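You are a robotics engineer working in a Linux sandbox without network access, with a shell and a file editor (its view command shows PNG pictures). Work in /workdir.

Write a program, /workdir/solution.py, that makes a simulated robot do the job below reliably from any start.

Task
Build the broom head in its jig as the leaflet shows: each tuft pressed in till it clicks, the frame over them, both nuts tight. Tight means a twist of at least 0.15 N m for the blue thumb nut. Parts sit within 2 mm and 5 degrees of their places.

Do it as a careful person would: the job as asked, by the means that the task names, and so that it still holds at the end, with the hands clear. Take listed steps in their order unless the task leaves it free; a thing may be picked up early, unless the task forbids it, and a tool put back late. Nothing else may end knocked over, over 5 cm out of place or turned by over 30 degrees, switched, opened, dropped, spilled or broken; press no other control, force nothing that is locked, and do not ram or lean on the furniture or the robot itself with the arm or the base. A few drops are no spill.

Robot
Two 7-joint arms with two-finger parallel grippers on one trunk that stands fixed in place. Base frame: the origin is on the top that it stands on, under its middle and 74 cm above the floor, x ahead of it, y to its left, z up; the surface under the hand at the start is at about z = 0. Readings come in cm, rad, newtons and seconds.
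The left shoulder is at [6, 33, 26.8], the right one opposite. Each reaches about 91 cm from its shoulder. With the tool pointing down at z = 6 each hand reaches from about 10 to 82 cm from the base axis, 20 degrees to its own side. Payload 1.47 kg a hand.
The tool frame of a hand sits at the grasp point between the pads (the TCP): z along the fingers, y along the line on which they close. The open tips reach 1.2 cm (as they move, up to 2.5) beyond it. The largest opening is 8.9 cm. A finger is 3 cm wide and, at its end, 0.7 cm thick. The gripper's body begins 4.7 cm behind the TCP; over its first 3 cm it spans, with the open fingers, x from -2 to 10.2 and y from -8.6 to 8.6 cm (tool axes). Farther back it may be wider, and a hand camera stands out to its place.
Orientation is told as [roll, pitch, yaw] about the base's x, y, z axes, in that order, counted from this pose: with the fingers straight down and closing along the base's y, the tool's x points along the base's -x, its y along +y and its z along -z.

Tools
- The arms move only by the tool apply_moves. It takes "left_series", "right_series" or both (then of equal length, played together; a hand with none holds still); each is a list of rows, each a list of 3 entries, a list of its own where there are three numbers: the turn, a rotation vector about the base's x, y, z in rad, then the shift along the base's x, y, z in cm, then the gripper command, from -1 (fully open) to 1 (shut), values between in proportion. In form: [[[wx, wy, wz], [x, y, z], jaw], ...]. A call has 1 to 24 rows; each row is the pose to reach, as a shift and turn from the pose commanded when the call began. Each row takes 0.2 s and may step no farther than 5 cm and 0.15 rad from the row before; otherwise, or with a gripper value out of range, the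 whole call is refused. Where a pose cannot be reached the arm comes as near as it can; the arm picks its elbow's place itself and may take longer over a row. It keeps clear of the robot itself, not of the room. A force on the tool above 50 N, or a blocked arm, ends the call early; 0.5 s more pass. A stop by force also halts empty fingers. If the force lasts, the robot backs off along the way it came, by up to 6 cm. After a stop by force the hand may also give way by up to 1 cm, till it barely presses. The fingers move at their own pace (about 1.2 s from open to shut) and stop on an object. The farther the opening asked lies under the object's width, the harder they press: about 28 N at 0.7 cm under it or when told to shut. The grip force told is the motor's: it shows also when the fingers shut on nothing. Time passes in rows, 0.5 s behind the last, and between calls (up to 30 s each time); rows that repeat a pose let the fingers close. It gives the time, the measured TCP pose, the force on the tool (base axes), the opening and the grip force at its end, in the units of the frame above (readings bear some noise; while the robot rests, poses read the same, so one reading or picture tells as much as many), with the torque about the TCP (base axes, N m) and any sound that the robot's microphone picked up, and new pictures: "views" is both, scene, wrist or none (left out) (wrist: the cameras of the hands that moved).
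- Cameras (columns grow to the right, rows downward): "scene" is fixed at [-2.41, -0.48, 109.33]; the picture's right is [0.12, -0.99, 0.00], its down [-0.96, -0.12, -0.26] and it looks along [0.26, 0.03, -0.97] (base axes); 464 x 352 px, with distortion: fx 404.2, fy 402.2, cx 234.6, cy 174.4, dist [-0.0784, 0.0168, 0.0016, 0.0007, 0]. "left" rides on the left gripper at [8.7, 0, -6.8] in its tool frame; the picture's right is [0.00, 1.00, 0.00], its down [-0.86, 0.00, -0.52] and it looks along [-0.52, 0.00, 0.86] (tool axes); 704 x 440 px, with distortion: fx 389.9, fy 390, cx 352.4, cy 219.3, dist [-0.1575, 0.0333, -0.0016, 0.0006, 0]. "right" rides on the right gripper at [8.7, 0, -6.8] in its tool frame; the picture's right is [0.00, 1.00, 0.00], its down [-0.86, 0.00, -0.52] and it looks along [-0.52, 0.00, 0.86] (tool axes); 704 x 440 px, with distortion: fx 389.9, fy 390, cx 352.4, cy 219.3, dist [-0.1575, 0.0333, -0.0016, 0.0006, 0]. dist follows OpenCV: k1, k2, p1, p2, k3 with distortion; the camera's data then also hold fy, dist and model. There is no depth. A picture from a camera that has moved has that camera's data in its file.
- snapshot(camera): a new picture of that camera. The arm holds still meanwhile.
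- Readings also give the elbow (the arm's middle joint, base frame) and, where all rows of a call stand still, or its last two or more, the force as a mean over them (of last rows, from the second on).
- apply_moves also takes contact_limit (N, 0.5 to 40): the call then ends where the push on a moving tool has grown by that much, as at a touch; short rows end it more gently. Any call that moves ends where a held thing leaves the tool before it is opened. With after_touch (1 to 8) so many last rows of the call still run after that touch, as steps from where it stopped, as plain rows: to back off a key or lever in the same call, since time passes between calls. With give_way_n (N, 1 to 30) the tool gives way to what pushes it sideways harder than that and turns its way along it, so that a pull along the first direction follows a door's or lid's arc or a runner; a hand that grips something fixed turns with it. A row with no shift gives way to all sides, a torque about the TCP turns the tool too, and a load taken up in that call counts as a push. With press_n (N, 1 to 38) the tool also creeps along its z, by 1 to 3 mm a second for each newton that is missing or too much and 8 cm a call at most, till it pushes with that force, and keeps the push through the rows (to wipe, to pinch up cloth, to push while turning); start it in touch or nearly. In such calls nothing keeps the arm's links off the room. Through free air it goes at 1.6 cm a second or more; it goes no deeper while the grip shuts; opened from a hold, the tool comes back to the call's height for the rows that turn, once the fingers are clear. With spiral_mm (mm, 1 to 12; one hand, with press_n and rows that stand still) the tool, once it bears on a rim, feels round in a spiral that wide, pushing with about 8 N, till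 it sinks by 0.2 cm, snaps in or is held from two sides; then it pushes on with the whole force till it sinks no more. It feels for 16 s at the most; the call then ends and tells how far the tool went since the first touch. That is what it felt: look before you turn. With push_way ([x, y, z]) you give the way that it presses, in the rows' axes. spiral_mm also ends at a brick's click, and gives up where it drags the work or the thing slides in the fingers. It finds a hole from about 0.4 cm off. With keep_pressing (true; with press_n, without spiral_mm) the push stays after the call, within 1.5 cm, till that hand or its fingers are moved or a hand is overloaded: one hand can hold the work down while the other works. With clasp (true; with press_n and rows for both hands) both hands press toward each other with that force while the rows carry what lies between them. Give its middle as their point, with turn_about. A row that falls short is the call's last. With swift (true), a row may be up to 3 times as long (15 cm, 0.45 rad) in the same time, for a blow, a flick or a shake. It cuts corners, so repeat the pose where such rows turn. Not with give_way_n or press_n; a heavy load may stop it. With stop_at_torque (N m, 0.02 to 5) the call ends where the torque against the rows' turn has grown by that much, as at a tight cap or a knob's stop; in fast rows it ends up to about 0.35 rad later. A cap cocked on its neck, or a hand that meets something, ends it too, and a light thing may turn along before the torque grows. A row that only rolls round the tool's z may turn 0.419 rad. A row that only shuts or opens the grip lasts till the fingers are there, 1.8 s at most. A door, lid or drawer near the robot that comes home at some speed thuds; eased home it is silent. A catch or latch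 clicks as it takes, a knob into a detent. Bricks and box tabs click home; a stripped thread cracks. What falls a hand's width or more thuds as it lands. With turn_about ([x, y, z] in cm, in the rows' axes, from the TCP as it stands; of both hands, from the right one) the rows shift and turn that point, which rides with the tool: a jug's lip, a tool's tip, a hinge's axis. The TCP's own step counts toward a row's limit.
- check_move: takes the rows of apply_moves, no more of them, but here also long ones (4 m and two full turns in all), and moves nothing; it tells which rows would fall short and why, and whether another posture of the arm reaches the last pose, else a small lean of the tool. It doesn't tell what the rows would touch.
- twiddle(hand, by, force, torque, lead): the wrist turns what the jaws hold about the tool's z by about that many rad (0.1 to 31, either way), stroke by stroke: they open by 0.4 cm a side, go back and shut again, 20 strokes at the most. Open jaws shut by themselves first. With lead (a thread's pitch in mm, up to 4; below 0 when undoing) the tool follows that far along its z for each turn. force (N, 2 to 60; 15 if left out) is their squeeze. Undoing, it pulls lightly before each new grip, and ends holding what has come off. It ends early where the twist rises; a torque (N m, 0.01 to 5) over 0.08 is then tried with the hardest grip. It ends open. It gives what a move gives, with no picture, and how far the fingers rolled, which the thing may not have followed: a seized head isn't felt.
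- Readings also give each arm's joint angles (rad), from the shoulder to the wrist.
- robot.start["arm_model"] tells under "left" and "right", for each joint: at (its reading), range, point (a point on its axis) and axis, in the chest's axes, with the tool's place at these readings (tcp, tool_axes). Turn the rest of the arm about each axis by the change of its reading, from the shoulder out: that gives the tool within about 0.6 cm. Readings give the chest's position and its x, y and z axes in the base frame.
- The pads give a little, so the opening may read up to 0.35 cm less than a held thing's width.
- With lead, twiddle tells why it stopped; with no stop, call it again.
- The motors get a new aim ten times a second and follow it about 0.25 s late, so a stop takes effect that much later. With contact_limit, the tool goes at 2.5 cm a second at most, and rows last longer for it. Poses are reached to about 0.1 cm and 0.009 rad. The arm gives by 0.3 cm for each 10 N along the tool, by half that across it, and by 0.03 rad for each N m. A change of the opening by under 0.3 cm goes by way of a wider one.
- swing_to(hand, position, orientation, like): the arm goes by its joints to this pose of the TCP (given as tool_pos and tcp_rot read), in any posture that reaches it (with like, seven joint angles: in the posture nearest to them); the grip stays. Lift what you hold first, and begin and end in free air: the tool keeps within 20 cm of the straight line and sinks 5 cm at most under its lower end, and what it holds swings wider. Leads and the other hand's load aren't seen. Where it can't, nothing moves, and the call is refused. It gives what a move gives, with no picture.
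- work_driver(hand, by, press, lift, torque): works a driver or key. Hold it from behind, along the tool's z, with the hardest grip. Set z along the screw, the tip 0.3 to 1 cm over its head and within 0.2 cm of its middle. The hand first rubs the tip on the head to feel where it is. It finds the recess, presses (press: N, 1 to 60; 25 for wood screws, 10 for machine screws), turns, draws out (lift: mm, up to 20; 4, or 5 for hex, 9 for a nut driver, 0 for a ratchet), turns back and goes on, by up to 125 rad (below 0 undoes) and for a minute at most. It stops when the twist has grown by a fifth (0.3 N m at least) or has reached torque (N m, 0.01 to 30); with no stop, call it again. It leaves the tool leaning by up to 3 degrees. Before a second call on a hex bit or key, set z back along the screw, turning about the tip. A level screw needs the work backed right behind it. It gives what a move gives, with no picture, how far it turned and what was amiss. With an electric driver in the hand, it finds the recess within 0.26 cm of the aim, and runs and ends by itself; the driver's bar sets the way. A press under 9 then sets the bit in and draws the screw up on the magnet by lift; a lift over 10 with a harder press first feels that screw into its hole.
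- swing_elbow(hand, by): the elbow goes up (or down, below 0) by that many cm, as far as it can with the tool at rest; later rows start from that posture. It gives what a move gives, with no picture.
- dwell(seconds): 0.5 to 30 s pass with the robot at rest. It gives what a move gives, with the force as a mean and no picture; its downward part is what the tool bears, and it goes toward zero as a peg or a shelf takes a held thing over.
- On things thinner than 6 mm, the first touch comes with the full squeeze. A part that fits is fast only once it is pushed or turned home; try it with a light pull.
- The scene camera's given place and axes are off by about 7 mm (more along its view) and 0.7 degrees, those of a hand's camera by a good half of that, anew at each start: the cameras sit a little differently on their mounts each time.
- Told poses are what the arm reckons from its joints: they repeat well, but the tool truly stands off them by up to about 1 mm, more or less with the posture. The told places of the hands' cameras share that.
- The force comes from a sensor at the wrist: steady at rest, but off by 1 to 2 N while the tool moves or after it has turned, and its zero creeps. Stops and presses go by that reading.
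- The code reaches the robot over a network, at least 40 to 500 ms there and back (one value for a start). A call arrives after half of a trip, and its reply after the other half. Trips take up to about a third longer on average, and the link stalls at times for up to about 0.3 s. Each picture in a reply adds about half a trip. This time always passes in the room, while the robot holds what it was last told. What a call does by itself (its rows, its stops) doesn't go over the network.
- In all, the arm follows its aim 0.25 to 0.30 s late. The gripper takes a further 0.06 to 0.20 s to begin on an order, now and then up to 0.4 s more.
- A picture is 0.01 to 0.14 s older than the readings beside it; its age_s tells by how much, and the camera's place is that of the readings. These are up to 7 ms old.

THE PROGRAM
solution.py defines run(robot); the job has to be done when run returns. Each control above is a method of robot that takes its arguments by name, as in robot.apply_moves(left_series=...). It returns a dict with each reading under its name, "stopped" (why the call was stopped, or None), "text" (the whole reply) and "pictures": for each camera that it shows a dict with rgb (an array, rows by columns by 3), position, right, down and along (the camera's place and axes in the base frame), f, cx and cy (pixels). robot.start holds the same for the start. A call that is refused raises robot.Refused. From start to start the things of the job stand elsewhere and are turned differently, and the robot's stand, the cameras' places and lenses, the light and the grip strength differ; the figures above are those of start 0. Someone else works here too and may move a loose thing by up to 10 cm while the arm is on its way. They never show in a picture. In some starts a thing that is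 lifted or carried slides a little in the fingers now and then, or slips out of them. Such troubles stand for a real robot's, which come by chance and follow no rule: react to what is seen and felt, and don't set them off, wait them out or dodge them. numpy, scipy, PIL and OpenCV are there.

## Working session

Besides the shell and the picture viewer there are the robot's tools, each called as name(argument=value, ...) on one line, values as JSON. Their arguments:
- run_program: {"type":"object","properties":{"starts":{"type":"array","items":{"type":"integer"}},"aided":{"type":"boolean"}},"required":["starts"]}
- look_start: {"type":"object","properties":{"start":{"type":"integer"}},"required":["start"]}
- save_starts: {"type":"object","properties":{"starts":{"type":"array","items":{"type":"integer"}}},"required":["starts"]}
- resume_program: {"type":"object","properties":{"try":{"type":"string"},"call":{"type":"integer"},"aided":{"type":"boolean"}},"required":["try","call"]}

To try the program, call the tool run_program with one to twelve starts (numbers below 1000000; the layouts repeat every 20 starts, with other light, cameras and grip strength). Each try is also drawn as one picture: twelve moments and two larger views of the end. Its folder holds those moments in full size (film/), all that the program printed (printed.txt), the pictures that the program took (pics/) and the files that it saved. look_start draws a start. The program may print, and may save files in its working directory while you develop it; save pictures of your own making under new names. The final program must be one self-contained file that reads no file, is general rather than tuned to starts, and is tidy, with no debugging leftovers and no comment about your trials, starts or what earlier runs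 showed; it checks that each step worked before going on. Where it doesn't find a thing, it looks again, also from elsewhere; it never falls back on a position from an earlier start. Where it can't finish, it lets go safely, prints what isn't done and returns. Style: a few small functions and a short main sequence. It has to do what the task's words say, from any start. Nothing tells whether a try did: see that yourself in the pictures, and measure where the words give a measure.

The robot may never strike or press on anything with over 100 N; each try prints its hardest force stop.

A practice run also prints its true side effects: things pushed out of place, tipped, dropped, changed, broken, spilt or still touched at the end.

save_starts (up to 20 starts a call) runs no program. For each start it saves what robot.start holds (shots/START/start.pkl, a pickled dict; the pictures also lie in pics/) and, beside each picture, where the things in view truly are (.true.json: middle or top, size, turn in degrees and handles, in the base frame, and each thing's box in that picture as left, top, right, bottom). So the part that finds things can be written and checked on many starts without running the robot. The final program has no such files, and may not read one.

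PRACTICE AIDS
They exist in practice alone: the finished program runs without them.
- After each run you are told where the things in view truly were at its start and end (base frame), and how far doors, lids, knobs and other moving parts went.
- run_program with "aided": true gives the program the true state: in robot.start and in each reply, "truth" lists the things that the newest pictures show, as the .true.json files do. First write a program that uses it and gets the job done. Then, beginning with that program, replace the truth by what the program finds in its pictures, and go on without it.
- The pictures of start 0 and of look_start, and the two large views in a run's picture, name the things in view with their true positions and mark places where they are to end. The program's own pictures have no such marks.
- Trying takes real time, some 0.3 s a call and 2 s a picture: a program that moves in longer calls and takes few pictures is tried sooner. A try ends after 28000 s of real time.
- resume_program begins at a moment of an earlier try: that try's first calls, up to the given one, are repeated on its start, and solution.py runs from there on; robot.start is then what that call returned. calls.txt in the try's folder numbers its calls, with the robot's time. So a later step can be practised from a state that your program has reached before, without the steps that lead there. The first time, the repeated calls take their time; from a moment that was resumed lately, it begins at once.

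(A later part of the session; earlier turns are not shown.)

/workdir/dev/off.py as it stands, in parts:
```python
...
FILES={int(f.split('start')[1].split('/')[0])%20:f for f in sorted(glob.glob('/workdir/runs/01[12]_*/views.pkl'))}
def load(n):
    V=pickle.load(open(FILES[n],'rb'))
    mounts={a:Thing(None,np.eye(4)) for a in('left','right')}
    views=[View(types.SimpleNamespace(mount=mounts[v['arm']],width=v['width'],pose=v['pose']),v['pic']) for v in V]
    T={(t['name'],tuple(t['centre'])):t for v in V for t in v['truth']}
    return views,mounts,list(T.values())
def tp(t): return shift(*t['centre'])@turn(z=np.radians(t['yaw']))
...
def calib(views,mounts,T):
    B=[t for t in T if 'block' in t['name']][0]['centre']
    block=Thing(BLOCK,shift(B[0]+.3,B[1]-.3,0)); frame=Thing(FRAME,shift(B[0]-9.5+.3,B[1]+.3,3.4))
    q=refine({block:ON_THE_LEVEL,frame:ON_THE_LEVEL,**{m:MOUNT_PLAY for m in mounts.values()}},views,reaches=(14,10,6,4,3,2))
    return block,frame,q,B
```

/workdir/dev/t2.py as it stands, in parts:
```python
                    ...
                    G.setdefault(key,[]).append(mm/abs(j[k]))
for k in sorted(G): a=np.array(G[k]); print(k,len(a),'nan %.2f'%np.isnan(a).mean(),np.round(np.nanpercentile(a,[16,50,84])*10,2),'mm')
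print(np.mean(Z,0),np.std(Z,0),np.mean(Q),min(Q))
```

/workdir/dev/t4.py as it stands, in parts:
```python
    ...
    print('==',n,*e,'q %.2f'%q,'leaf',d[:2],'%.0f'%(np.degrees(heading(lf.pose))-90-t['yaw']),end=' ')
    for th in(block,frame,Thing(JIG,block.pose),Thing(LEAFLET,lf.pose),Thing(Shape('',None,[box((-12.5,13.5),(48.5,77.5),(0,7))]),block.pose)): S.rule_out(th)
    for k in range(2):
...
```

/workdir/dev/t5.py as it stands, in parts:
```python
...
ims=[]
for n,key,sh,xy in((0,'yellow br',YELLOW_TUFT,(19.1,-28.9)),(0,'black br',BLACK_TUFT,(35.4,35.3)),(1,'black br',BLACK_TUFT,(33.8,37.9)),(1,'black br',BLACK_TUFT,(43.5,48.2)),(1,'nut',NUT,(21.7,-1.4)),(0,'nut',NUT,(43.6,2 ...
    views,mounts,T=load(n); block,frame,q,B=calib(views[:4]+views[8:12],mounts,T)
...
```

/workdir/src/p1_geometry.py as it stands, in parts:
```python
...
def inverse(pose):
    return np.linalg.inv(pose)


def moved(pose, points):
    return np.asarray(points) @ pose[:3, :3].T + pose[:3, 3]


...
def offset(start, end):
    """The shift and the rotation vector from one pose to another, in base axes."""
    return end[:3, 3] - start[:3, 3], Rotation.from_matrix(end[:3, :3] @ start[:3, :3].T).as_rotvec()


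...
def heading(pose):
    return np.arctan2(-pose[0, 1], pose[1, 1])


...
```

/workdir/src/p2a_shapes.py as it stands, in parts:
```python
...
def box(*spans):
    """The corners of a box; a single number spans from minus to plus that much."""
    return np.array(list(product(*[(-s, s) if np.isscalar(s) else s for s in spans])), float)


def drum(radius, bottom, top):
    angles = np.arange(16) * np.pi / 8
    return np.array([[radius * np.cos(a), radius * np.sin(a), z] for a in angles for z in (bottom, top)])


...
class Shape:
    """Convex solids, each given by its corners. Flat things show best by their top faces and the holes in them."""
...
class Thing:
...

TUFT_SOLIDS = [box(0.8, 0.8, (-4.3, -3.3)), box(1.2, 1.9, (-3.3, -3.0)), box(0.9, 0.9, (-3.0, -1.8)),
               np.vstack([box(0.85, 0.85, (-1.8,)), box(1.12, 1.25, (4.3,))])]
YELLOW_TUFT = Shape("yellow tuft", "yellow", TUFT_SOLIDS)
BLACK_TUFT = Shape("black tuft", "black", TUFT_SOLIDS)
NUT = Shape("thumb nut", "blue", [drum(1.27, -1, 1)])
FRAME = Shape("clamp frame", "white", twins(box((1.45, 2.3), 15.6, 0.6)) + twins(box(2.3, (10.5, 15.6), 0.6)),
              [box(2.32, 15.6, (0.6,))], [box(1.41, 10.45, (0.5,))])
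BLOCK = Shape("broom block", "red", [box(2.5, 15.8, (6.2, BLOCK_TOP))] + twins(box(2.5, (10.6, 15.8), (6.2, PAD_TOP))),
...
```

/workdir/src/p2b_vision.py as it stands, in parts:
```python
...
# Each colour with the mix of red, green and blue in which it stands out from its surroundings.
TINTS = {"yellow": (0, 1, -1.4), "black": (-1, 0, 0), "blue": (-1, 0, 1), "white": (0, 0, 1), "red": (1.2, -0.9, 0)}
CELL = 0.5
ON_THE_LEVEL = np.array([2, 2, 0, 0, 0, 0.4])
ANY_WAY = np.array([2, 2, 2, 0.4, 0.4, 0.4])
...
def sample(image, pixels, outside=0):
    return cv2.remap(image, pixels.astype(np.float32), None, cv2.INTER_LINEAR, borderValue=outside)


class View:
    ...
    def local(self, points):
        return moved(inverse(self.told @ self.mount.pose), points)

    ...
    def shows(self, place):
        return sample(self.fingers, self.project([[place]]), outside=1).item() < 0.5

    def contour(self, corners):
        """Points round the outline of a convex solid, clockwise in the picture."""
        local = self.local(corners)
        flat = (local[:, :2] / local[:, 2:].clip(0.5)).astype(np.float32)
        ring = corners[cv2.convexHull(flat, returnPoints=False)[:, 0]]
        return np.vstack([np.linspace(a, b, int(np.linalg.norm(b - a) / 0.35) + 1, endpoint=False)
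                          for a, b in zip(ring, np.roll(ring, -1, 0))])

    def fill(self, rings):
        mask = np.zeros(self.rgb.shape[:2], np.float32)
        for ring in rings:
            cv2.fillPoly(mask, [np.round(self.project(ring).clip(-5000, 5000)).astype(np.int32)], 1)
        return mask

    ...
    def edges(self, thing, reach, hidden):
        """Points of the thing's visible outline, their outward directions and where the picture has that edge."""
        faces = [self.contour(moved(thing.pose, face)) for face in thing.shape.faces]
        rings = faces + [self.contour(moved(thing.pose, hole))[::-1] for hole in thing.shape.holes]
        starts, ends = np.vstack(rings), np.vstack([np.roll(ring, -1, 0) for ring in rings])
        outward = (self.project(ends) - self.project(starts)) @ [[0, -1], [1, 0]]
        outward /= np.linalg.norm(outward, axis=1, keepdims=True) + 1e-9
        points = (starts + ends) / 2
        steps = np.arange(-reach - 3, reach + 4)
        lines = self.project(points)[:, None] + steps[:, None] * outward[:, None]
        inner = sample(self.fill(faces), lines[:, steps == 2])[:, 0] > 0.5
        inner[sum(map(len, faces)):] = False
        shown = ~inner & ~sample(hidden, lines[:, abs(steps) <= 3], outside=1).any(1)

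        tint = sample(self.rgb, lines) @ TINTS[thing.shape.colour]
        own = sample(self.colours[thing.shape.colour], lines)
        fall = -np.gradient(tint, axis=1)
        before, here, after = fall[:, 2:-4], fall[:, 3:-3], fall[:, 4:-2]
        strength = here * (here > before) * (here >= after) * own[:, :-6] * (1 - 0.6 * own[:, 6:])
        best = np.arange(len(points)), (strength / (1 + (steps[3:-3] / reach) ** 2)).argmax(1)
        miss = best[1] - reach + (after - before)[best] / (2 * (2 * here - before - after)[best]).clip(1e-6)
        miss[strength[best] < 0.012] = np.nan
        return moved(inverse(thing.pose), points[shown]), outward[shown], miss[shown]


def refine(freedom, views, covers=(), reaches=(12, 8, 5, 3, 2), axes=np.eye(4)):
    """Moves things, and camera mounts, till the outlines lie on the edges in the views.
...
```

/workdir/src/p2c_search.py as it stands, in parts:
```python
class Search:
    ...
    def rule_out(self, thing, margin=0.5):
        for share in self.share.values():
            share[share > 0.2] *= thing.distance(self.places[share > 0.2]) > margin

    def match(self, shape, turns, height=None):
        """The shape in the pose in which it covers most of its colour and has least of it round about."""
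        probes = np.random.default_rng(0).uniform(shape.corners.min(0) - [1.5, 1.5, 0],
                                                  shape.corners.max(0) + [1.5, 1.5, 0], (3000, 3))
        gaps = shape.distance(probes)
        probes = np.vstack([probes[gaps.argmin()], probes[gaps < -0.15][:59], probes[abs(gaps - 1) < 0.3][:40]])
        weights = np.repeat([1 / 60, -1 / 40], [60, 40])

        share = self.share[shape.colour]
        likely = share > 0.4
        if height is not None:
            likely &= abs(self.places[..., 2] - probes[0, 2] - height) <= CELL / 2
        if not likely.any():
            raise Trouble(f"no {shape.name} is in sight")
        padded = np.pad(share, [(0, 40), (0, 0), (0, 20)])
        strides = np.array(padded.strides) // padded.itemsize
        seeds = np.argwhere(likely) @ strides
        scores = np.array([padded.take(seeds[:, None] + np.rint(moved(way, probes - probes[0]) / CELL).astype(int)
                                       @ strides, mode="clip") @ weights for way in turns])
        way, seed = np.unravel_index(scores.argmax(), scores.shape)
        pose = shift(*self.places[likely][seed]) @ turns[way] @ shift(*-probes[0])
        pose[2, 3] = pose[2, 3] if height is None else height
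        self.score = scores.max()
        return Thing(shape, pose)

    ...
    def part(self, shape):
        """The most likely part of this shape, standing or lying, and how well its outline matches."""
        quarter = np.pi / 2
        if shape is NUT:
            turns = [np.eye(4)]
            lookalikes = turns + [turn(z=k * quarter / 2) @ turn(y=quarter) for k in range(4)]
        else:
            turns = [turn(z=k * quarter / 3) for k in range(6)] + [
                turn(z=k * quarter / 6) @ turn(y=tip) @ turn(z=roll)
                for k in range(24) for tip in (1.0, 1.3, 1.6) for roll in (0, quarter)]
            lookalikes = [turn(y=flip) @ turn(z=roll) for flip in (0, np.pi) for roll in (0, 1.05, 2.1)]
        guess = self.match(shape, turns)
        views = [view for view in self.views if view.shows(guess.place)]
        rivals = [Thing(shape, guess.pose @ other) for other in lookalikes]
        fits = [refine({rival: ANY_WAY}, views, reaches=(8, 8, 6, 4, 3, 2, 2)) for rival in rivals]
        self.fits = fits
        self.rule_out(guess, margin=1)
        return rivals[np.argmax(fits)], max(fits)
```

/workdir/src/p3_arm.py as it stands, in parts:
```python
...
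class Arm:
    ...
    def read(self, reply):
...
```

View /workdir/v/a.png

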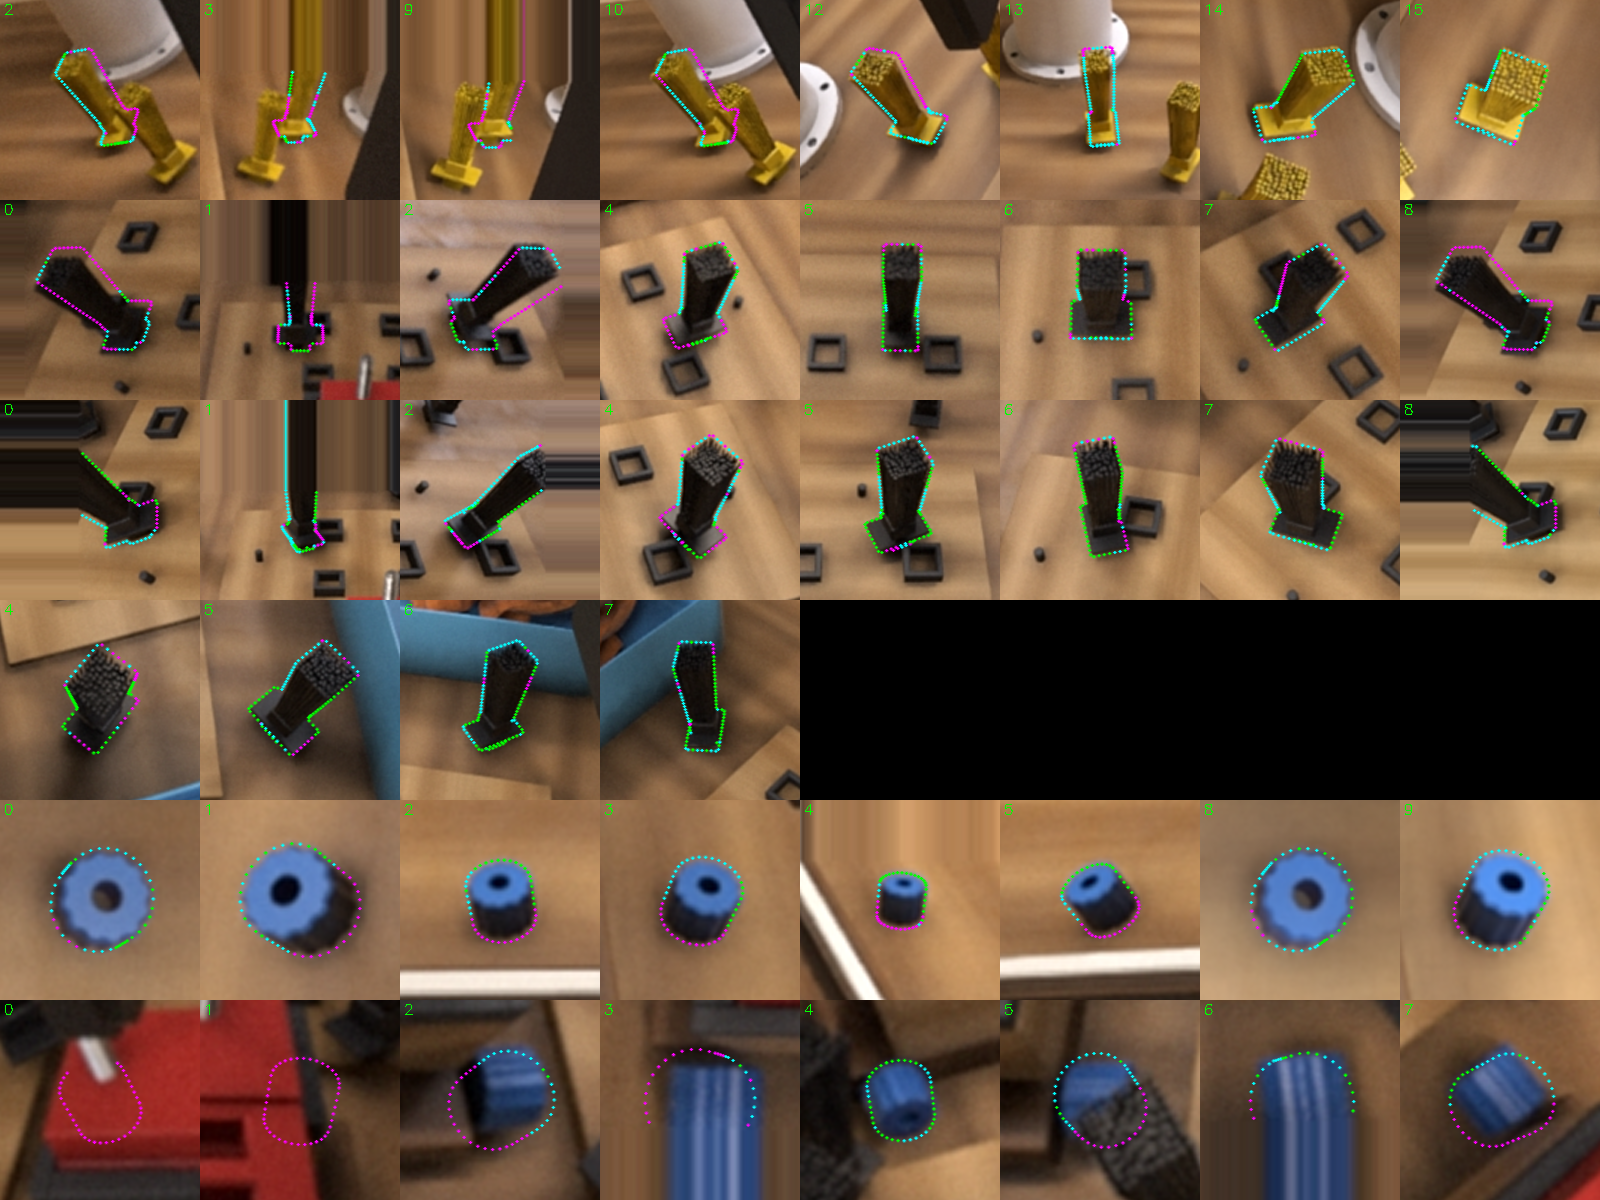

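```bash
cd /workdir && cat > dev/t6.py <<'E'
exec(open('/workdir/dev/off.py').read())
np.set_printoptions(precision=4)
seen=set()
for n in range(20):
    V=pickle.load(open(FILES[n],'rb'))
    for i in(0,8):
        p=V[i]['pic']; k=str((p['rgb'].shape,p['f'],p['fy'],p['cx'],p['cy'],p['dist'],p['model']))
        if k not in seen: print(n,i,k)
        seen.add(k)
np.set_printoptions(precision=2)
for n in (0,1,13):
    views,mounts,T=load(n); block,frame,q,B=calib(views[:4]+views[8:12],mounts,T)
    print(n,[ (m.place,np.degrees(offset(np.eye(4),m.pose)[1])) for m in mounts.values()])
    for m in mounts.values(): m.pose=np.eye(4)
    q=refine({block:ANY_WAY,frame:ANY_WAY,**{m:MOUNT_PLAY for m in mounts.values()}},views,reaches=(14,10,6,4,3,2))
    print('  ',q,block.place,frame.place,[ (m.place,np.degrees(offset(np.eye(4),m.pose)[1])) for m in mounts.values()])
    print([t for t in T if 'block' in t['name'] or 'frame' in t['name']])
E
python3 dev/t6.py
```

```text
0 0 ((440, 704, 3), 389.9, 390.0, 352.4, 219.3, array([-0.1575,  0.0333, -0.0016,  0.0006,  0.    ]), 'radial')
0 [(array([ 0.12,  0.05, -0.36]), array([-0.04,  0.26, -0.41])), (array([ 0.03,  0.2 , -0.08]), array([-0.33,  0.59, -0.66]))]
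   0.8784398112964551 [39.34  4.97 -0.19] [29.88  4.96  3.15] [(array([ 0.29, -0.1 , -0.15]), array([-0.1 , -0.07,  0.22])), (array([0.18, 0.16, 0.08]), array([-0.22,  0.31, -0.05]))]
[{'name': 'white clamp frame', 'centre': [30.0, 5.0, 3.4], 'size': [31.2, 4.6, 1.2], 'yaw': -90.0, 'tilt': 0, 'foot_top_z': [2.8, 4.0]}, {'name': 'red broom block', 'centre': [39.5, 5.0, 6.7], 'size': [31.6, 5.2, 8.9], 'yaw': -90.0, 'tilt': 0, 'foot_top_z': [2.2, 11.1]}]
1 [(array([-0.21,  0.5 ,  0.17]), array([-0.63,  0.08,  0.1 ])), (array([ 0.15, -0.13, -0.29]), array([-0.39,  0.07,  0.14]))]
   0.8974862548383086 [39.49  4.99 -0.17] [29.98  4.99  3.16] [(array([-0.2 ,  0.46,  0.3 ]), array([-0.52,  0.05, -0.08])), (array([ 0.07, -0.19, -0.14]), array([-0.3 ,  0.22, -0.04]))]
[{'name': 'white clamp frame', 'centre': [30.0, 5.0, 3.4], 'size': [31.2, 4.6, 1.2], 'yaw': -90.0, 'tilt': 0, 'foot_top_z': [2.8, 4.0]}, {'name': 'red broom block', 'centre': [39.5, 5.0, 6.7], 'size': [31.6, 5.2, 8.9], 'yaw': -90.0, 'tilt': 0, 'foot_top_z': [2.2, 11.1]}]
13 [(array([ 0.12, -0.16, -0.31]), array([ 0.06,  0.31, -0.75])), (array([ 0.1 , -0.21,  0.24]), array([ 0.12,  0.24, -0.55]))]
   0.8635274761707082 [34.43 -9.91  0.  ] [24.93 -9.95  3.33] [(array([ 0.3 , -0.14, -0.26]), array([ 0.1 , -0.03, -0.08])), (array([ 0.32, -0.11,  0.2 ]), array([ 0.32, -0.16,  0.01]))]
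[{'name': 'white clamp frame', 'centre': [25.0, -10.0, 3.4], 'size': [31.2, 4.6, 1.2], 'yaw': -90.0, 'tilt': 0, 'foot_top_z': [2.8, 4.0]}, {'name': 'red broom block', 'centre': [34.5, -10.0, 6.7], 'size': [31.6, 5.2, 8.9], 'yaw': -90.0, 'tilt': 0, 'foot_top_z': [2.2, 11.1]}]
```

```bash
cd /workdir && python3 - <<'E'
p='src/p2a_shapes.py'; s=open(p).read()
s=s.replace('[box(2.32, 15.6, (0.6,))], [box(1.41, 10.45, (0.5,))]','[box(2.32, 15.6, (0.55,))], [box(1.41, 10.45, (0.47,))]')
s=s.replace('''def drum(radius, bottom, top):
    angles = np.arange(16) * np.pi / 8
    return np.array([[radius * np.cos(a), radius * np.sin(a), z] for a in angles for z in (bottom, top)])''','''def drum(radius, *heights):
    angles = np.arange(16) * np.pi / 8
    return np.array([[radius * np.cos(a), radius * np.sin(a), z] for a in angles for z in heights])''')
s=s.replace('[drum(1.27, -1, 1)])','[drum(1.22, -1, 1)], holes=[drum(0.42, 1), drum(0.42, -1)])')
open(p,'w').write(s)
p='src/p2b_vision.py'; s=open(p).read()
s=s.replace('"blue": (-1, 0, 1)','"blue": (-1, 0, 0.6)')
s=s.replace('''        rings = faces + [self.contour(moved(thing.pose, hole))[::-1] for hole in thing.shape.holes]
''','''        eye = moved(inverse(thing.pose), self.told[:3, 3])
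        rings = faces + [self.contour(moved(thing.pose, hole))[::-1] for hole in thing.shape.holes
                         if eye[2] * np.sign(hole[0, 2]) > 0.3 * np.linalg.norm(eye)]
''')
s=s.replace('''        own = sample(self.colours[thing.shape.colour], lines)
''','''        own = sample(self.colours[thing.shape.colour], lines)
        if thing.shape is NUT:      # its flanks look black under a light from above
            own = np.maximum(own, sample(self.colours["black"], lines) / 2)
''')
s=s.replace("mask = np.zeros(self.rgb.shape[:2], np.float32)","mask = np.zeros(self.rgb.shape[:2], np.uint8)")
s=s.replace('''        return np.vstack([np.linspace(a, b, int(np.linalg.norm(b - a) / 0.35) + 1, endpoint=False)
                          for a, b in zip(ring, np.roll(ring, -1, 0))])''','''        sides = np.roll(ring, -1, 0) - ring
        counts = (np.linalg.norm(sides, axis=1) / 0.35).astype(int) + 1
        shares = np.concatenate([np.arange(count) / count for count in counts])
        return ring.repeat(counts, 0) + sides.repeat(counts, 0) * shares[:, None]''')
open(p,'w').write(s)
E
cat > dev/t7.py <<'E'
exec(open('/workdir/dev/off.py').read())
G={};E={};Z=[]
for n in range(0,20,1):
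    views,mounts,T=load(n); block,frame,q,B=calib(views,mounts,T)
    Z+=[np.r_[m.place,np.degrees(offset(np.eye(4),m.pose)[1]),np.degrees(heading(block.pose))] for m in mounts.values()]
    for t in T:
        sh={'yellow br':YELLOW_TUFT,'black bri':BLACK_TUFT,'blue thum':NUT}.get(t['name'][:9])
        if not sh or t['tilt']: continue
        th=Thing(sh,tp(t)); vs=[v for v in views if v.shows(th.place)]
        q=refine({th:ANY_WAY},vs,reaches=(5,3,2)); E.setdefault(sh.colour,[]).append(np.r_[th.place-t['centre'],np.degrees(offset(tp(t),th.pose)[1]),q,len(vs)])
        th=Thing(sh,tp(t)); refine({th:ON_THE_LEVEL},vs,reaches=(5,3))
        for v in vs:
            p,o,m=v.edges(th,3,v.fingers); w=moved(th.pose,p); d=v.local(w)[:,2]/390
            for pp,mm in zip(p,m*d):
                z=pp[2]
                if sh is NUT: k='hole' if np.hypot(*pp[:2])<.6 else 'top' if z>.99 else 'bot' if z<-.99 else 'side'
                else: k='plug' if z<-3.31 else 'flb' if z<-3.29 else 'flt' if z<-2.99 else 'fer' if z<-1.79 else 'br0' if z<0 else 'br1' if z<2 else 'br2' if z<sh.faces[-1][:,2].max()-.01 else 'top'
                G.setdefault((sh.colour,k),[]).append(mm)
for k in sorted(G): a=np.array(G[k]); print(k,len(a),'nan %.2f'%np.isnan(a).mean(),np.round(np.nanpercentile(a,[16,50,84])*10,2),'mm')
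for k,a in E.items(): print(k,np.mean(a,0),np.std(a,0),np.min(a,0)[-2:])
print(np.mean(Z,0),np.std(Z,0))
E
python3 dev/t7.py
```

```text
('black', 'br0') 3752 nan 0.04 [-1.52 -0.93 -0.36] mm
('black', 'br1') 5669 nan 0.03 [-1.46 -0.87 -0.31] mm
('black', 'br2') 6484 nan 0.09 [-1.06 -0.4   0.08] mm
('black', 'fer') 1907 nan 0.06 [-1.04 -0.37  0.37] mm
('black', 'flb') 8157 nan 0.20 [-0.89 -0.24  0.4 ] mm
('black', 'flt') 6469 nan 0.17 [-0.89 -0.27  0.2 ] mm
('black', 'plug') 3223 nan 0.19 [-0.85 -0.08  0.74] mm
('black', 'top') 7436 nan 0.18 [-2.25 -1.36 -0.44] mm
('blue', 'bot') 4774 nan 0.09 [-0.76 -0.24  0.23] mm
('blue', 'hole') 4700 nan 0.66 [0.48 1.33 2.04] mm
('blue', 'side') 3608 nan 0.05 [-0.51 -0.06  0.31] mm
('blue', 'top') 4761 nan 0.03 [-1.32 -0.79 -0.12] mm
('yellow', 'br0') 4265 nan 0.03 [-1.57 -0.92 -0.25] mm
('yellow', 'br1') 6128 nan 0.02 [-1.54 -0.88 -0.3 ] mm
('yellow', 'br2') 6785 nan 0.08 [-1.08 -0.38  0.21] mm
('yellow', 'fer') 2257 nan 0.03 [-0.97 -0.11  0.83] mm
('yellow', 'flb') 9011 nan 0.08 [-1.11 -0.44  0.1 ] mm
('yellow', 'flt') 6805 nan 0.09 [-0.85 -0.14  0.43] mm
('yellow', 'plug') 3577 nan 0.13 [-1.73 -0.59  0.3 ] mm
('yellow', 'top') 7374 nan 0.17 [-2.09 -1.22 -0.21] mm
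black [-0.01  0.01 -0.07  0.33 -0.09  0.11  0.6   7.36] [0.08 0.05 0.1  0.68 0.6  1.23 0.07 2.21] [0.41 3.  ]
yellow [-0.02  0.    0.07 -0.18  0.2  -0.    0.64  7.79] [0.07 0.06 0.08 0.64 0.56 1.04 0.07 2.47] [0.44 3.  ]
blue [-0.03 -0.01 -0.1  -0.5  -0.46  0.35  0.61  8.86] [0.09 0.05 0.06 1.53 1.13 2.18 0.07 1.88] [0.42 4.  ]
[ 0.04 -0.03  0.12 -0.08  0.1  -0.    0.01] [0.2  0.25 0.44 0.24 0.3  0.24 0.04]
```

```bash
cd /workdir && python3 - <<'E'
p='src/p2a_shapes.py'; s=open(p).read()
a=s.index('TUFT_SOLIDS = '); b=s.index('FRAME = ')
s=s[:a]+'''TUFT_FOOT = [box(0.79, 0.79, (-4.3, -3.3)), box(1.18, 1.88, (-3.3, -3.0)), box(0.88, 0.88, (-3.0, -1.8))]
BRISTLES = np.vstack([box(0.76, 0.76, (-1.8,)), box(1.06, 1.18, (4.2,))])
YELLOW_TUFT, BLACK_TUFT = (Shape(colour + " tuft", colour, TUFT_FOOT + [box(1.12, 1.25, (-1.8, 4.3))], TUFT_FOOT + [BRISTLES])
                           for colour in ("yellow", "black"))
NUT = Shape("thumb nut", "blue", [drum(1.2, -1, 0.94)], holes=[drum(0.4, 1), drum(0.4, -1)])
'''+s[b:]
open(p,'w').write(s)
p='src/p2b_vision.py'; s=open(p).read()
s=s.replace('"blue": (-1, 0, 0.6)','"blue": (-1, 0, 0.85)')
open(p,'w').write(s)
p='src/p2c_search.py'; s=open(p).read()
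a=s.index('        scores = np.array'); b=s.index('        way, seed =')
s=s[:a]+'''        scores = np.zeros((len(turns), len(seeds)))
        for score, way in zip(scores, turns):
            cells = np.rint(moved(way, probes - probes[0]) / CELL).astype(int) @ strides
            above_bench = levels + moved(way, shape.corners - probes[0])[:, 2].min() > -CELL
            score[above_bench] = padded.take(seeds[above_bench, None] + cells, mode="clip") @ weights
'''+s[b:]
s=s.replace("seeds = np.argwhere(likely) @ strides","seeds, levels = np.argwhere(likely) @ strides, self.places[likely][:, 2]")
s=s.replace('''        self.rule_out(guess, margin=1)
        return rivals[np.argmax(fits)], max(fits)''','''        best = rivals[np.argmax(fits)]
        self.rule_out(guess)
        self.rule_out(best, margin=1)
        return best, max(fits)''')
open(p,'w').write(s)
p='dev/t4.py'; s=open(p).read()
s=s.replace("views[:4]+views[8:12]","views").replace("(48.5,77.5),(0,7))]),block.pose))","(48.5,77.5),(0,7))]),block.pose),Thing(Shape('',None,[box((-9,6),5.5,(0,50))]),np.eye(4)))").replace("q>.5","q>.45")
open(p,'w').write(s)
E
export OMP_NUM_THREADS=1 OPENBLAS_NUM_THREADS=1; (python3 dev/t4.py 0 1 2 3 4 5 6 7 8 9 > /tmp/a.txt 2>&1 & python3 dev/t4.py 10 11 12 13 14 15 16 17 18 19 > /tmp/b.txt 2>&1; wait); cat /tmp/a.txt /tmp/b.txt | sed 's/  */ /g' | grep -v '^ [0-9]*s$'
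```

```text
== 0 [-0.26 0.34] [0.31 0. ] [-0.2 0.51] q 0.88 leaf [ 0.4 -0.49] 1 | bd 0.60 0.63 [-0.06 -0.01] 0 | bd 0.56 0.53 [-0.04 -0.06] 0 8s
 yellow br 1 s 0.57 q 0.19 [0.19 0.15 0.13 0.16 0.13 0.12] [ 19.99 -28.18 7.76] [0.89 0.72 3.46] tilt 49/0 dyaw 53
 yellow br 2 s 0.60 q 0.24 [0.19 0.2 0.16 0.2 0.18 0.24] [ 17.13 -29.25 0.59] [-1.97 -0.35 -3.71] tilt 101/0 dyaw -60
 yellow br 4 s 0.55 q 0.71 [0.32 0.71 0.37 0.3 0.28 0.3 ] [ 23.18 -22.02 4.38] [-0.12 -0.02 0.08] tilt 1/0 dyaw 1
 black br 0 s 0.64 q 0.22 [0.18 0.19 0.11 0.16 0.1 0.22] [ 9.29 -1.75 11.3 ] [-26.11 -37.05 6.1 ] tilt 82/0 dyaw 2
 black br 4 s 0.54 q 0.60 [0.3 0.3 0.6 0.29 0.38 0.26] [33.63 48.14 4.35] [-0.07 -0.06 0.05] tilt 1/0 dyaw 1
 nut 1 s 0.49 q 0.33 [0.25 0.33 0.29 0.32 0.29] [43.53 22.92 1.24] [-0.07 0.02 0.04] tilt 91/90 dyaw 4
== 1 [-1.05 0.78] [ 0.22 -1.07] [0. 0.46] q 0.90 leaf [ 0.21 -0.26] 0 | bd 0.57 0.61 [ 0.02 -0.01] 0 | bd 0.54 0.64 [ 0.04 -0.03] -0 6s
 yellow br 4 s 0.40 q 0.46 [0.22 0.28 0.15 0.2 0.19 0.46] [ 52.19 -27.45 5.1 ] [-0.51 0.35 0.8 ] tilt 177/0 dyaw -2
 black br 2 s 0.63 q 0.17 [0.16 0.17 0.14 0.16 0.15 0.17] [ 8.71 -0.43 11.01] [-12.99 -25.23 6.71] tilt 83/0 dyaw -34
== 2 [0.24 0.34] [-0.19 0. ] [-0.51 0.48] q 0.89 leaf [ 0.2 -1.85] 1 | bd 0.66 0.62 [-0.06 -0.08] 0 | bd 0.59 0.57 [-0.04 -0.09] 0 6s
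== 3 [0.24 1.34] [-0.19 -0.5 ] [-0.51 -0.02] q 0.84 leaf [0.7 0.11] 1 | bd 0.53 0.60 [ 0.1 -0.01] -0 | bd 0.49 0.66 [ 0.11 -0.04] -0 6s
 yellow br 0 s 0.70 q 0.66 [0.66 0.52 0.56 0.21 0.24 0.38] [ 53.01 -33.09 1.17] [ 0.11 0.01 -0.03] tilt 91/90 dyaw -0
 black br 2 s 0.58 q 0.23 [0.21 0.23 0.22 0.17 0.2 0.21] [42.43 36.4 1.45] [ 0.13 0.1 -2.85] tilt 92/0 dyaw 89
 black br 3 s 0.56 q 0.18 [0.14 0.18 0.15 0.17 0.15 0.14] [35.45 40.64 1.36] [ 0.75 1.14 -2.94] tilt 103/0 dyaw 63
 black br 4 s 0.56 q 0.32 [0.26 0.29 0.32 0.2 0.26 0.13] [17.69 47.56 0.48] [-4.61 16.56 -3.82] tilt 81/0 dyaw -65
== 4 [-0.26 0.34] [ 0.31 -0.5 ] [-0.2 0.51] q 0.87 leaf [ 0.8 -0.39] 0 | bd 0.59 0.67 [-0.03 0.01] -0 | bd 0.53 0.60 [0.05 0.1 ] -0 6s
 yellow br 2 s 0.59 q 0.25 [0.25 0.18 0.19 0.21 0.13 0.15] [ 6.44 -18.52 5.9 ] [-2.16 0.08 1.6 ] tilt 53/0 dyaw 6
 yellow br 4 s 0.53 q 0.30 [0.15 0.3 0.11 0.18 0.13 0.29] [ 10.19 -17.53 3.72] [ 1.59 1.07 -0.58] tilt 46/0 dyaw -5
 black br 3 s 0.62 q 0.19 [0.14 0.19 0.13 0.17 0.16 0.15] [5.81 0.14 8.66] [-17.69 -35.16 3.46] tilt 108/0 dyaw -15
 black br 4 s 0.59 q 0.70 [0.7 0.7 0.48 0.32 0.34 0.37] [32.39 51.76 4.3 ] [ 0.09 0.16 -0. ] tilt 1/0 dyaw -0
== 5 [-0.26 0.34] [0.31 0. ] [-0.2 0.51] q 0.89 leaf [ 0.6 -0.39] 1 | bd 0.65 0.61 [ 0.04 -0.03] 0 | bd 0.39 0.54 [ 0.08 -0.01] -0 7s
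 yellow br 0 s 0.77 q 0.83 [0.39 0.42 0.42 0.83 0.5 0.49] [ 21.95 -44.71 1.1 ] [-0.05 -0.11 -0.1 ] tilt 91/90 dyaw 0
 yellow br 4 s 0.41 q 0.35 [0.27 0.3 0.22 0.35 0.33 0.32] [ 21.73 -43.89 3.01] [-0.27 0.71 1.81] tilt 117/90 dyaw 79
== 6 [-0.05 -0.22] [ 0.02 -0.05] [-0.3 0.42] q 0.90 leaf [0.41 0.06] 2 | bd 0.61 0.70 [-0.06 0. ] -0 | bd 0.60 0.68 [-0.04 0.07] 0 8s
 yellow br 3 s 0.60 q 0.44 [0.4 0.44 0.44 0.4 0.37 0.39] [ 54.48 -37.22 1.92] [ 6.28 -7.32 -2.38] tilt 83/0 dyaw -4
 yellow br 4 s 0.57 q 0.75 [0.35 0.75 0.36 0.26 0.28 0.4 ] [ 23.13 -10.43 4.36] [-0.07 0.07 0.06] tilt 0/0 dyaw 0
 black br 3 s 0.60 q 0.17 [0.11 0.15 0.11 0.14 0.17 0.15] [ 8.52 1.2 10.96] [ -9.78 -32.9 6.66] tilt 77/0 dyaw 31
 nut 1 s 0.61 q 0.60 [0.6 0.37 0.31 0.32 0.36] [34.86 31.01 1.44] [-0.14 0.01 -0.06] tilt 27/28 dyaw 18
== 7 [-0.26 0.34] [ 0.31 -0.5 ] [-0.2 0.51] q 0.87 leaf [ 0.58 -0.24] -0 | bd 0.63 0.64 [ 0.06 -0.01] 0 | bd 0.49 0.60 [ 0.1 -0.06] -0 9s
 yellow br 4 s 0.32 q 0.80 [0.11 0.21 0.8 0.18 0.28 0.2 ] [ 43.9 -16.09 5.3 ] [-0. 0.01 0.1 ] tilt 1/0 dyaw -0
 black br 3 s 0.65 q 0.26 [0.24 0.24 0.23 0.26 0.25 0.21] [6.65 1.66 9.78] [-14.75 -32.54 5.48] tilt 93/0 dyaw -75
 black br 4 s 0.57 q 0.72 [0.35 0.5 0.72 0.29 0.33 0.33] [44.62 56.17 4.24] [ 0.12 -0.03 -0.06] tilt 0/0 dyaw 0
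== 8 [-0.26 0.34] [0.31 0. ] [-0.51 0.98] q 0.70 leaf [ 0.28 -0.04] -1 | bd 0.58 0.41 [-0.04 0.14] 1 | bd 0.55 0.54 [-0.22 -0.03] 0 8s
 black br 3 s 0.55 q 0.20 [0.12 0.2 0.13 0.13 0.12 0.16] [ 8.86 -0.43 10.95] [-13.44 -27.63 6.65] tilt 113/0 dyaw 14
 black br 4 s 0.53 q 0.51 [0.51 0.35 0.3 0.31 0.21 0.25] [38.29 24.83 4.26] [-0.21 0.03 -0.04] tilt 0/0 dyaw -0
 nut 0 s 0.77 q 0.71 [0.71 0.47 0.44 0.43 0.51] [49.93 45.43 0.96] [-0.27 -0.07 -0.04] tilt 1/0 dyaw 80
 nut 1 s 0.71 q 0.52 [0.52 0.37 0.32 0.4 0.34] [48.75 -3.11 0.9 ] [-0.25 0.19 -0.1 ] tilt 1/0 dyaw -64
== 9 [-0.26 -0.16] [ 0.31 -0.5 ] [-0.2 0.51] q 0.86 leaf [ 0.19 -0.02] 1 | bd 0.65 0.67 [-0.02 0.01] -0 | bd 0.62 0.65 [ 0.03 -0.02] -0 7s
 yellow br 0 s 0.73 q 0.82 [0.39 0.47 0.48 0.63 0.47 0.82] [ 49.83 -26.51 1.56] [ 0.03 -0.01 -0.04] tilt 96/95 dyaw -11
 yellow br 4 s 0.53 q 0.39 [0.39 0.31 0.36 0.38 0.37 0.18] [ 53.23 -52.58 0.52] [ 7.33 -9.18 -3.78] tilt 80/0 dyaw -63
 black br 3 s 0.58 q 0.24 [0.15 0.24 0.22 0.19 0.19 0.19] [ 7. -1.12 9.05] [-12.2 -22.22 4.75] tilt 91/0 dyaw -41
 black br 4 s 0.54 q 0.75 [0.75 0.34 0.46 0.38 0.29 0.32] [37.24 40.41 4.24] [ 0.04 0.01 -0.06] tilt 1/0 dyaw -1
== 10 [0.24 0.34] [0.31 0. ] [-0.2 0.51] q 0.80 leaf [ 0.7 -0.59] 0 | bd 0.55 0.59 [ 0.04 -0.01] 0 | bd 0.53 0.50 [ 0.12 -0.02] -0 8s
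 nut 1 s 0.77 q 0.78 [0.78 0.48 0.43 0.41 0.46] [47.37 35.14 1.45] [-0.03 0.04 -0.05] tilt 26/28 dyaw 22
== 11 [-0.43 2.17] [ 0.13 -0.66] [-0.19 0.31] q 0.88 leaf [ 0.51 -0.09] 1 | bd 0.58 0.68 [0.1 0.01] 0 | bd 0.57 0.70 [ 0.04 -0.05] 0 7s
 black br 0 s 0.74 q 0.85 [0.4 0.41 0.33 0.85 0.5 0.46] [21.85 58.06 1.07] [-0.05 -0.04 -0.13] tilt 91/90 dyaw 0
 black br 4 s 0.56 q 0.36 [0.36 0.27 0.21 0.18 0.15 0.32] [ 9.36 59.93 11.4 ] [-12.54 1.83 10.2 ] tilt 72/90 dyaw -22
== 12 [-0.76 0.34] [0.31 0. ] [-0.2 0.51] q 0.88 leaf [ 0.19 -0.23] 2 | bd 0.55 0.57 [0.01 0.02] -0 | bd 0.41 0.58 [-0.01 -0.03] 0 6s
 black br 2 s 0.64 q 0.16 [0.11 0.16 0.12 0.16 0.12 0.16] [ 8.03 -1.67 10.72] [-23.57 -27.17 6.42] tilt 96/0 dyaw -19
 black br 4 s 0.61 q 0.62 [0.62 0.45 0.62 0.28 0.27 0.32] [31.6 25.53 4.21] [ 0. 0.03 -0.09] tilt 0/0 dyaw 1
 nut 1 s 0.52 q 0.40 [0.29 0.33 0.32 0.4 0.4 ] [42.44 24.19 1.19] [-0.06 -0.01 -0.01] tilt 94/90 dyaw -89
== 13 [0.24 0.34] [-0.19 0. ] [-0.51 0.48] q 0.86 leaf [ 0.3 -0.29] 1 | bd 0.61 0.60 [-0.02 0.03] 0 | bd 0.57 0.60 [-0.1 0.05] 0 6s
 black br 0 s 0.74 q 0.68 [0.31 0.3 0.29 0.68 0.52 0.39] [47.46 17.14 1.13] [-0.04 0.04 -0.07] tilt 90/90 dyaw -0
 black br 2 s 0.64 q 0.46 [0.23 0.31 0.31 0.46 0.46 0.4 ] [33.49 34.22 2.67] [-0.11 0.12 -0.03] tilt 73/73 dyaw -51
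 black br 4 s 0.56 q 0.31 [0.26 0.21 0.18 0.31 0.22 0.19] [13. 42.32 1.21] [-20.6 8.22 -1.49] tilt 88/73 dyaw 71
 nut 0 s 0.80 q 0.69 [0.48 0.5 0.45 0.69 0.69] [41.29 10.13 1.19] [-0.21 0.13 -0.01] tilt 94/90 dyaw 88
== 14 [ 0.24 -0.16] [ 0.31 -0.5 ] [-0.3 0.15] q 0.89 leaf [0.4 0.01] 2 | bd 0.62 0.67 [-0.01 0. ] 0 | bd 0.59 0.66 [ 0.05 -0.02] -0 8s
 black br 1 s 0.64 q 0.31 [0.26 0.31 0.24 0.22 0.23 0.27] [7.19 1.07 9.91] [ -9.91 -35.43 5.61] tilt 85/0 dyaw -38
 black br 2 s 0.60 q 0.55 [0.55 0.3 0.33 0.31 0.28 0.25] [29.78 33.03 2.45] [-0.02 0.03 -0.05] tilt 78/79 dyaw 19
== 15 [0.74 1.34] [-0.19 0.5 ] [-0.32 0.45] q 0.89 leaf [ 0.28 -0.34] 2 | bd 0.63 0.69 [-0.07 0.01] 0 | bd 0.58 0.55 [-0.06 0.12] 0 8s
 yellow br 4 s 0.36 q 0.79 [0.27 0.26 0.79 0.31 0.21 0.22] [ 49.47 -40.04 4.28] [-0.03 0.06 -0.02] tilt 0/0 dyaw 1
 black br 3 s 0.55 q 0.58 [0.58 0.43 0.32 0.53 0.22 0.56] [ 10.87 -52.14 10.88] [ -8.03 -65.24 6.58] tilt 70/0 dyaw -44
 black br 4 s 0.54 q 0.56 [0.56 0.4 0.39 0.28 0.26 0.27] [39.59 15.33 4.22] [-0.11 0.03 -0.08] tilt 0/0 dyaw 1
== 16 [-0.26 0.34] [ 0.31 -0.5 ] [-0.2 0.51] q 0.85 leaf [ 0.2 -0.49] -1 | bd 0.60 0.65 [0.02 0.02] 0 | bd 0.48 0.68 [-0.01 -0.03] 0 6s
 yellow br 4 s 0.32 q 0.79 [0.79 0.3 0.19 0.26 0.24 0.23] [ 22.35 -21.9 4.37] [-0.05 0.1 0.07] tilt 2/0 dyaw 2
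== 17 [0.24 1.84] [0.31 0. ] [-0.4 0.55] q 0.88 leaf [0.3 0.05] 1 | bd 0.69 0.73 [0.01 0.06] -0 | bd 0.53 0.66 [-0.03 0.05] 0 9s
 black br 0 s 0.76 q 0.71 [0.56 0.71 0.71 0.36 0.43 0.38] [23.45 34.01 1.47] [-0.05 0.01 -0.13] tilt 95/95 dyaw -11
 black br 3 s 0.61 q 0.29 [0.23 0.27 0.21 0.28 0.29 0.21] [7.66 2.17 9.75] [-15.84 -31.83 8.15] tilt 101/95 dyaw -58
== 18 [-0.26 0.84] [-0.19 0. ] [-0.2 0.51] q 0.91 leaf [ 0.68 -0.34] 1 | bd 0.62 0.63 [-0.02 0.02] -0 | bd 0.58 0.64 [-0.01 0. ] -0 8s
== 19 [0.24 1.84] [ 0.31 -0.5 ] [-0.2 0.51] q 0.85 leaf [ 0.39 -0.22] 1 | bd 0.66 0.61 [0.12 0.01] 0 | bd 0.63 0.65 [-0.02 -0.02] 0 7s
```

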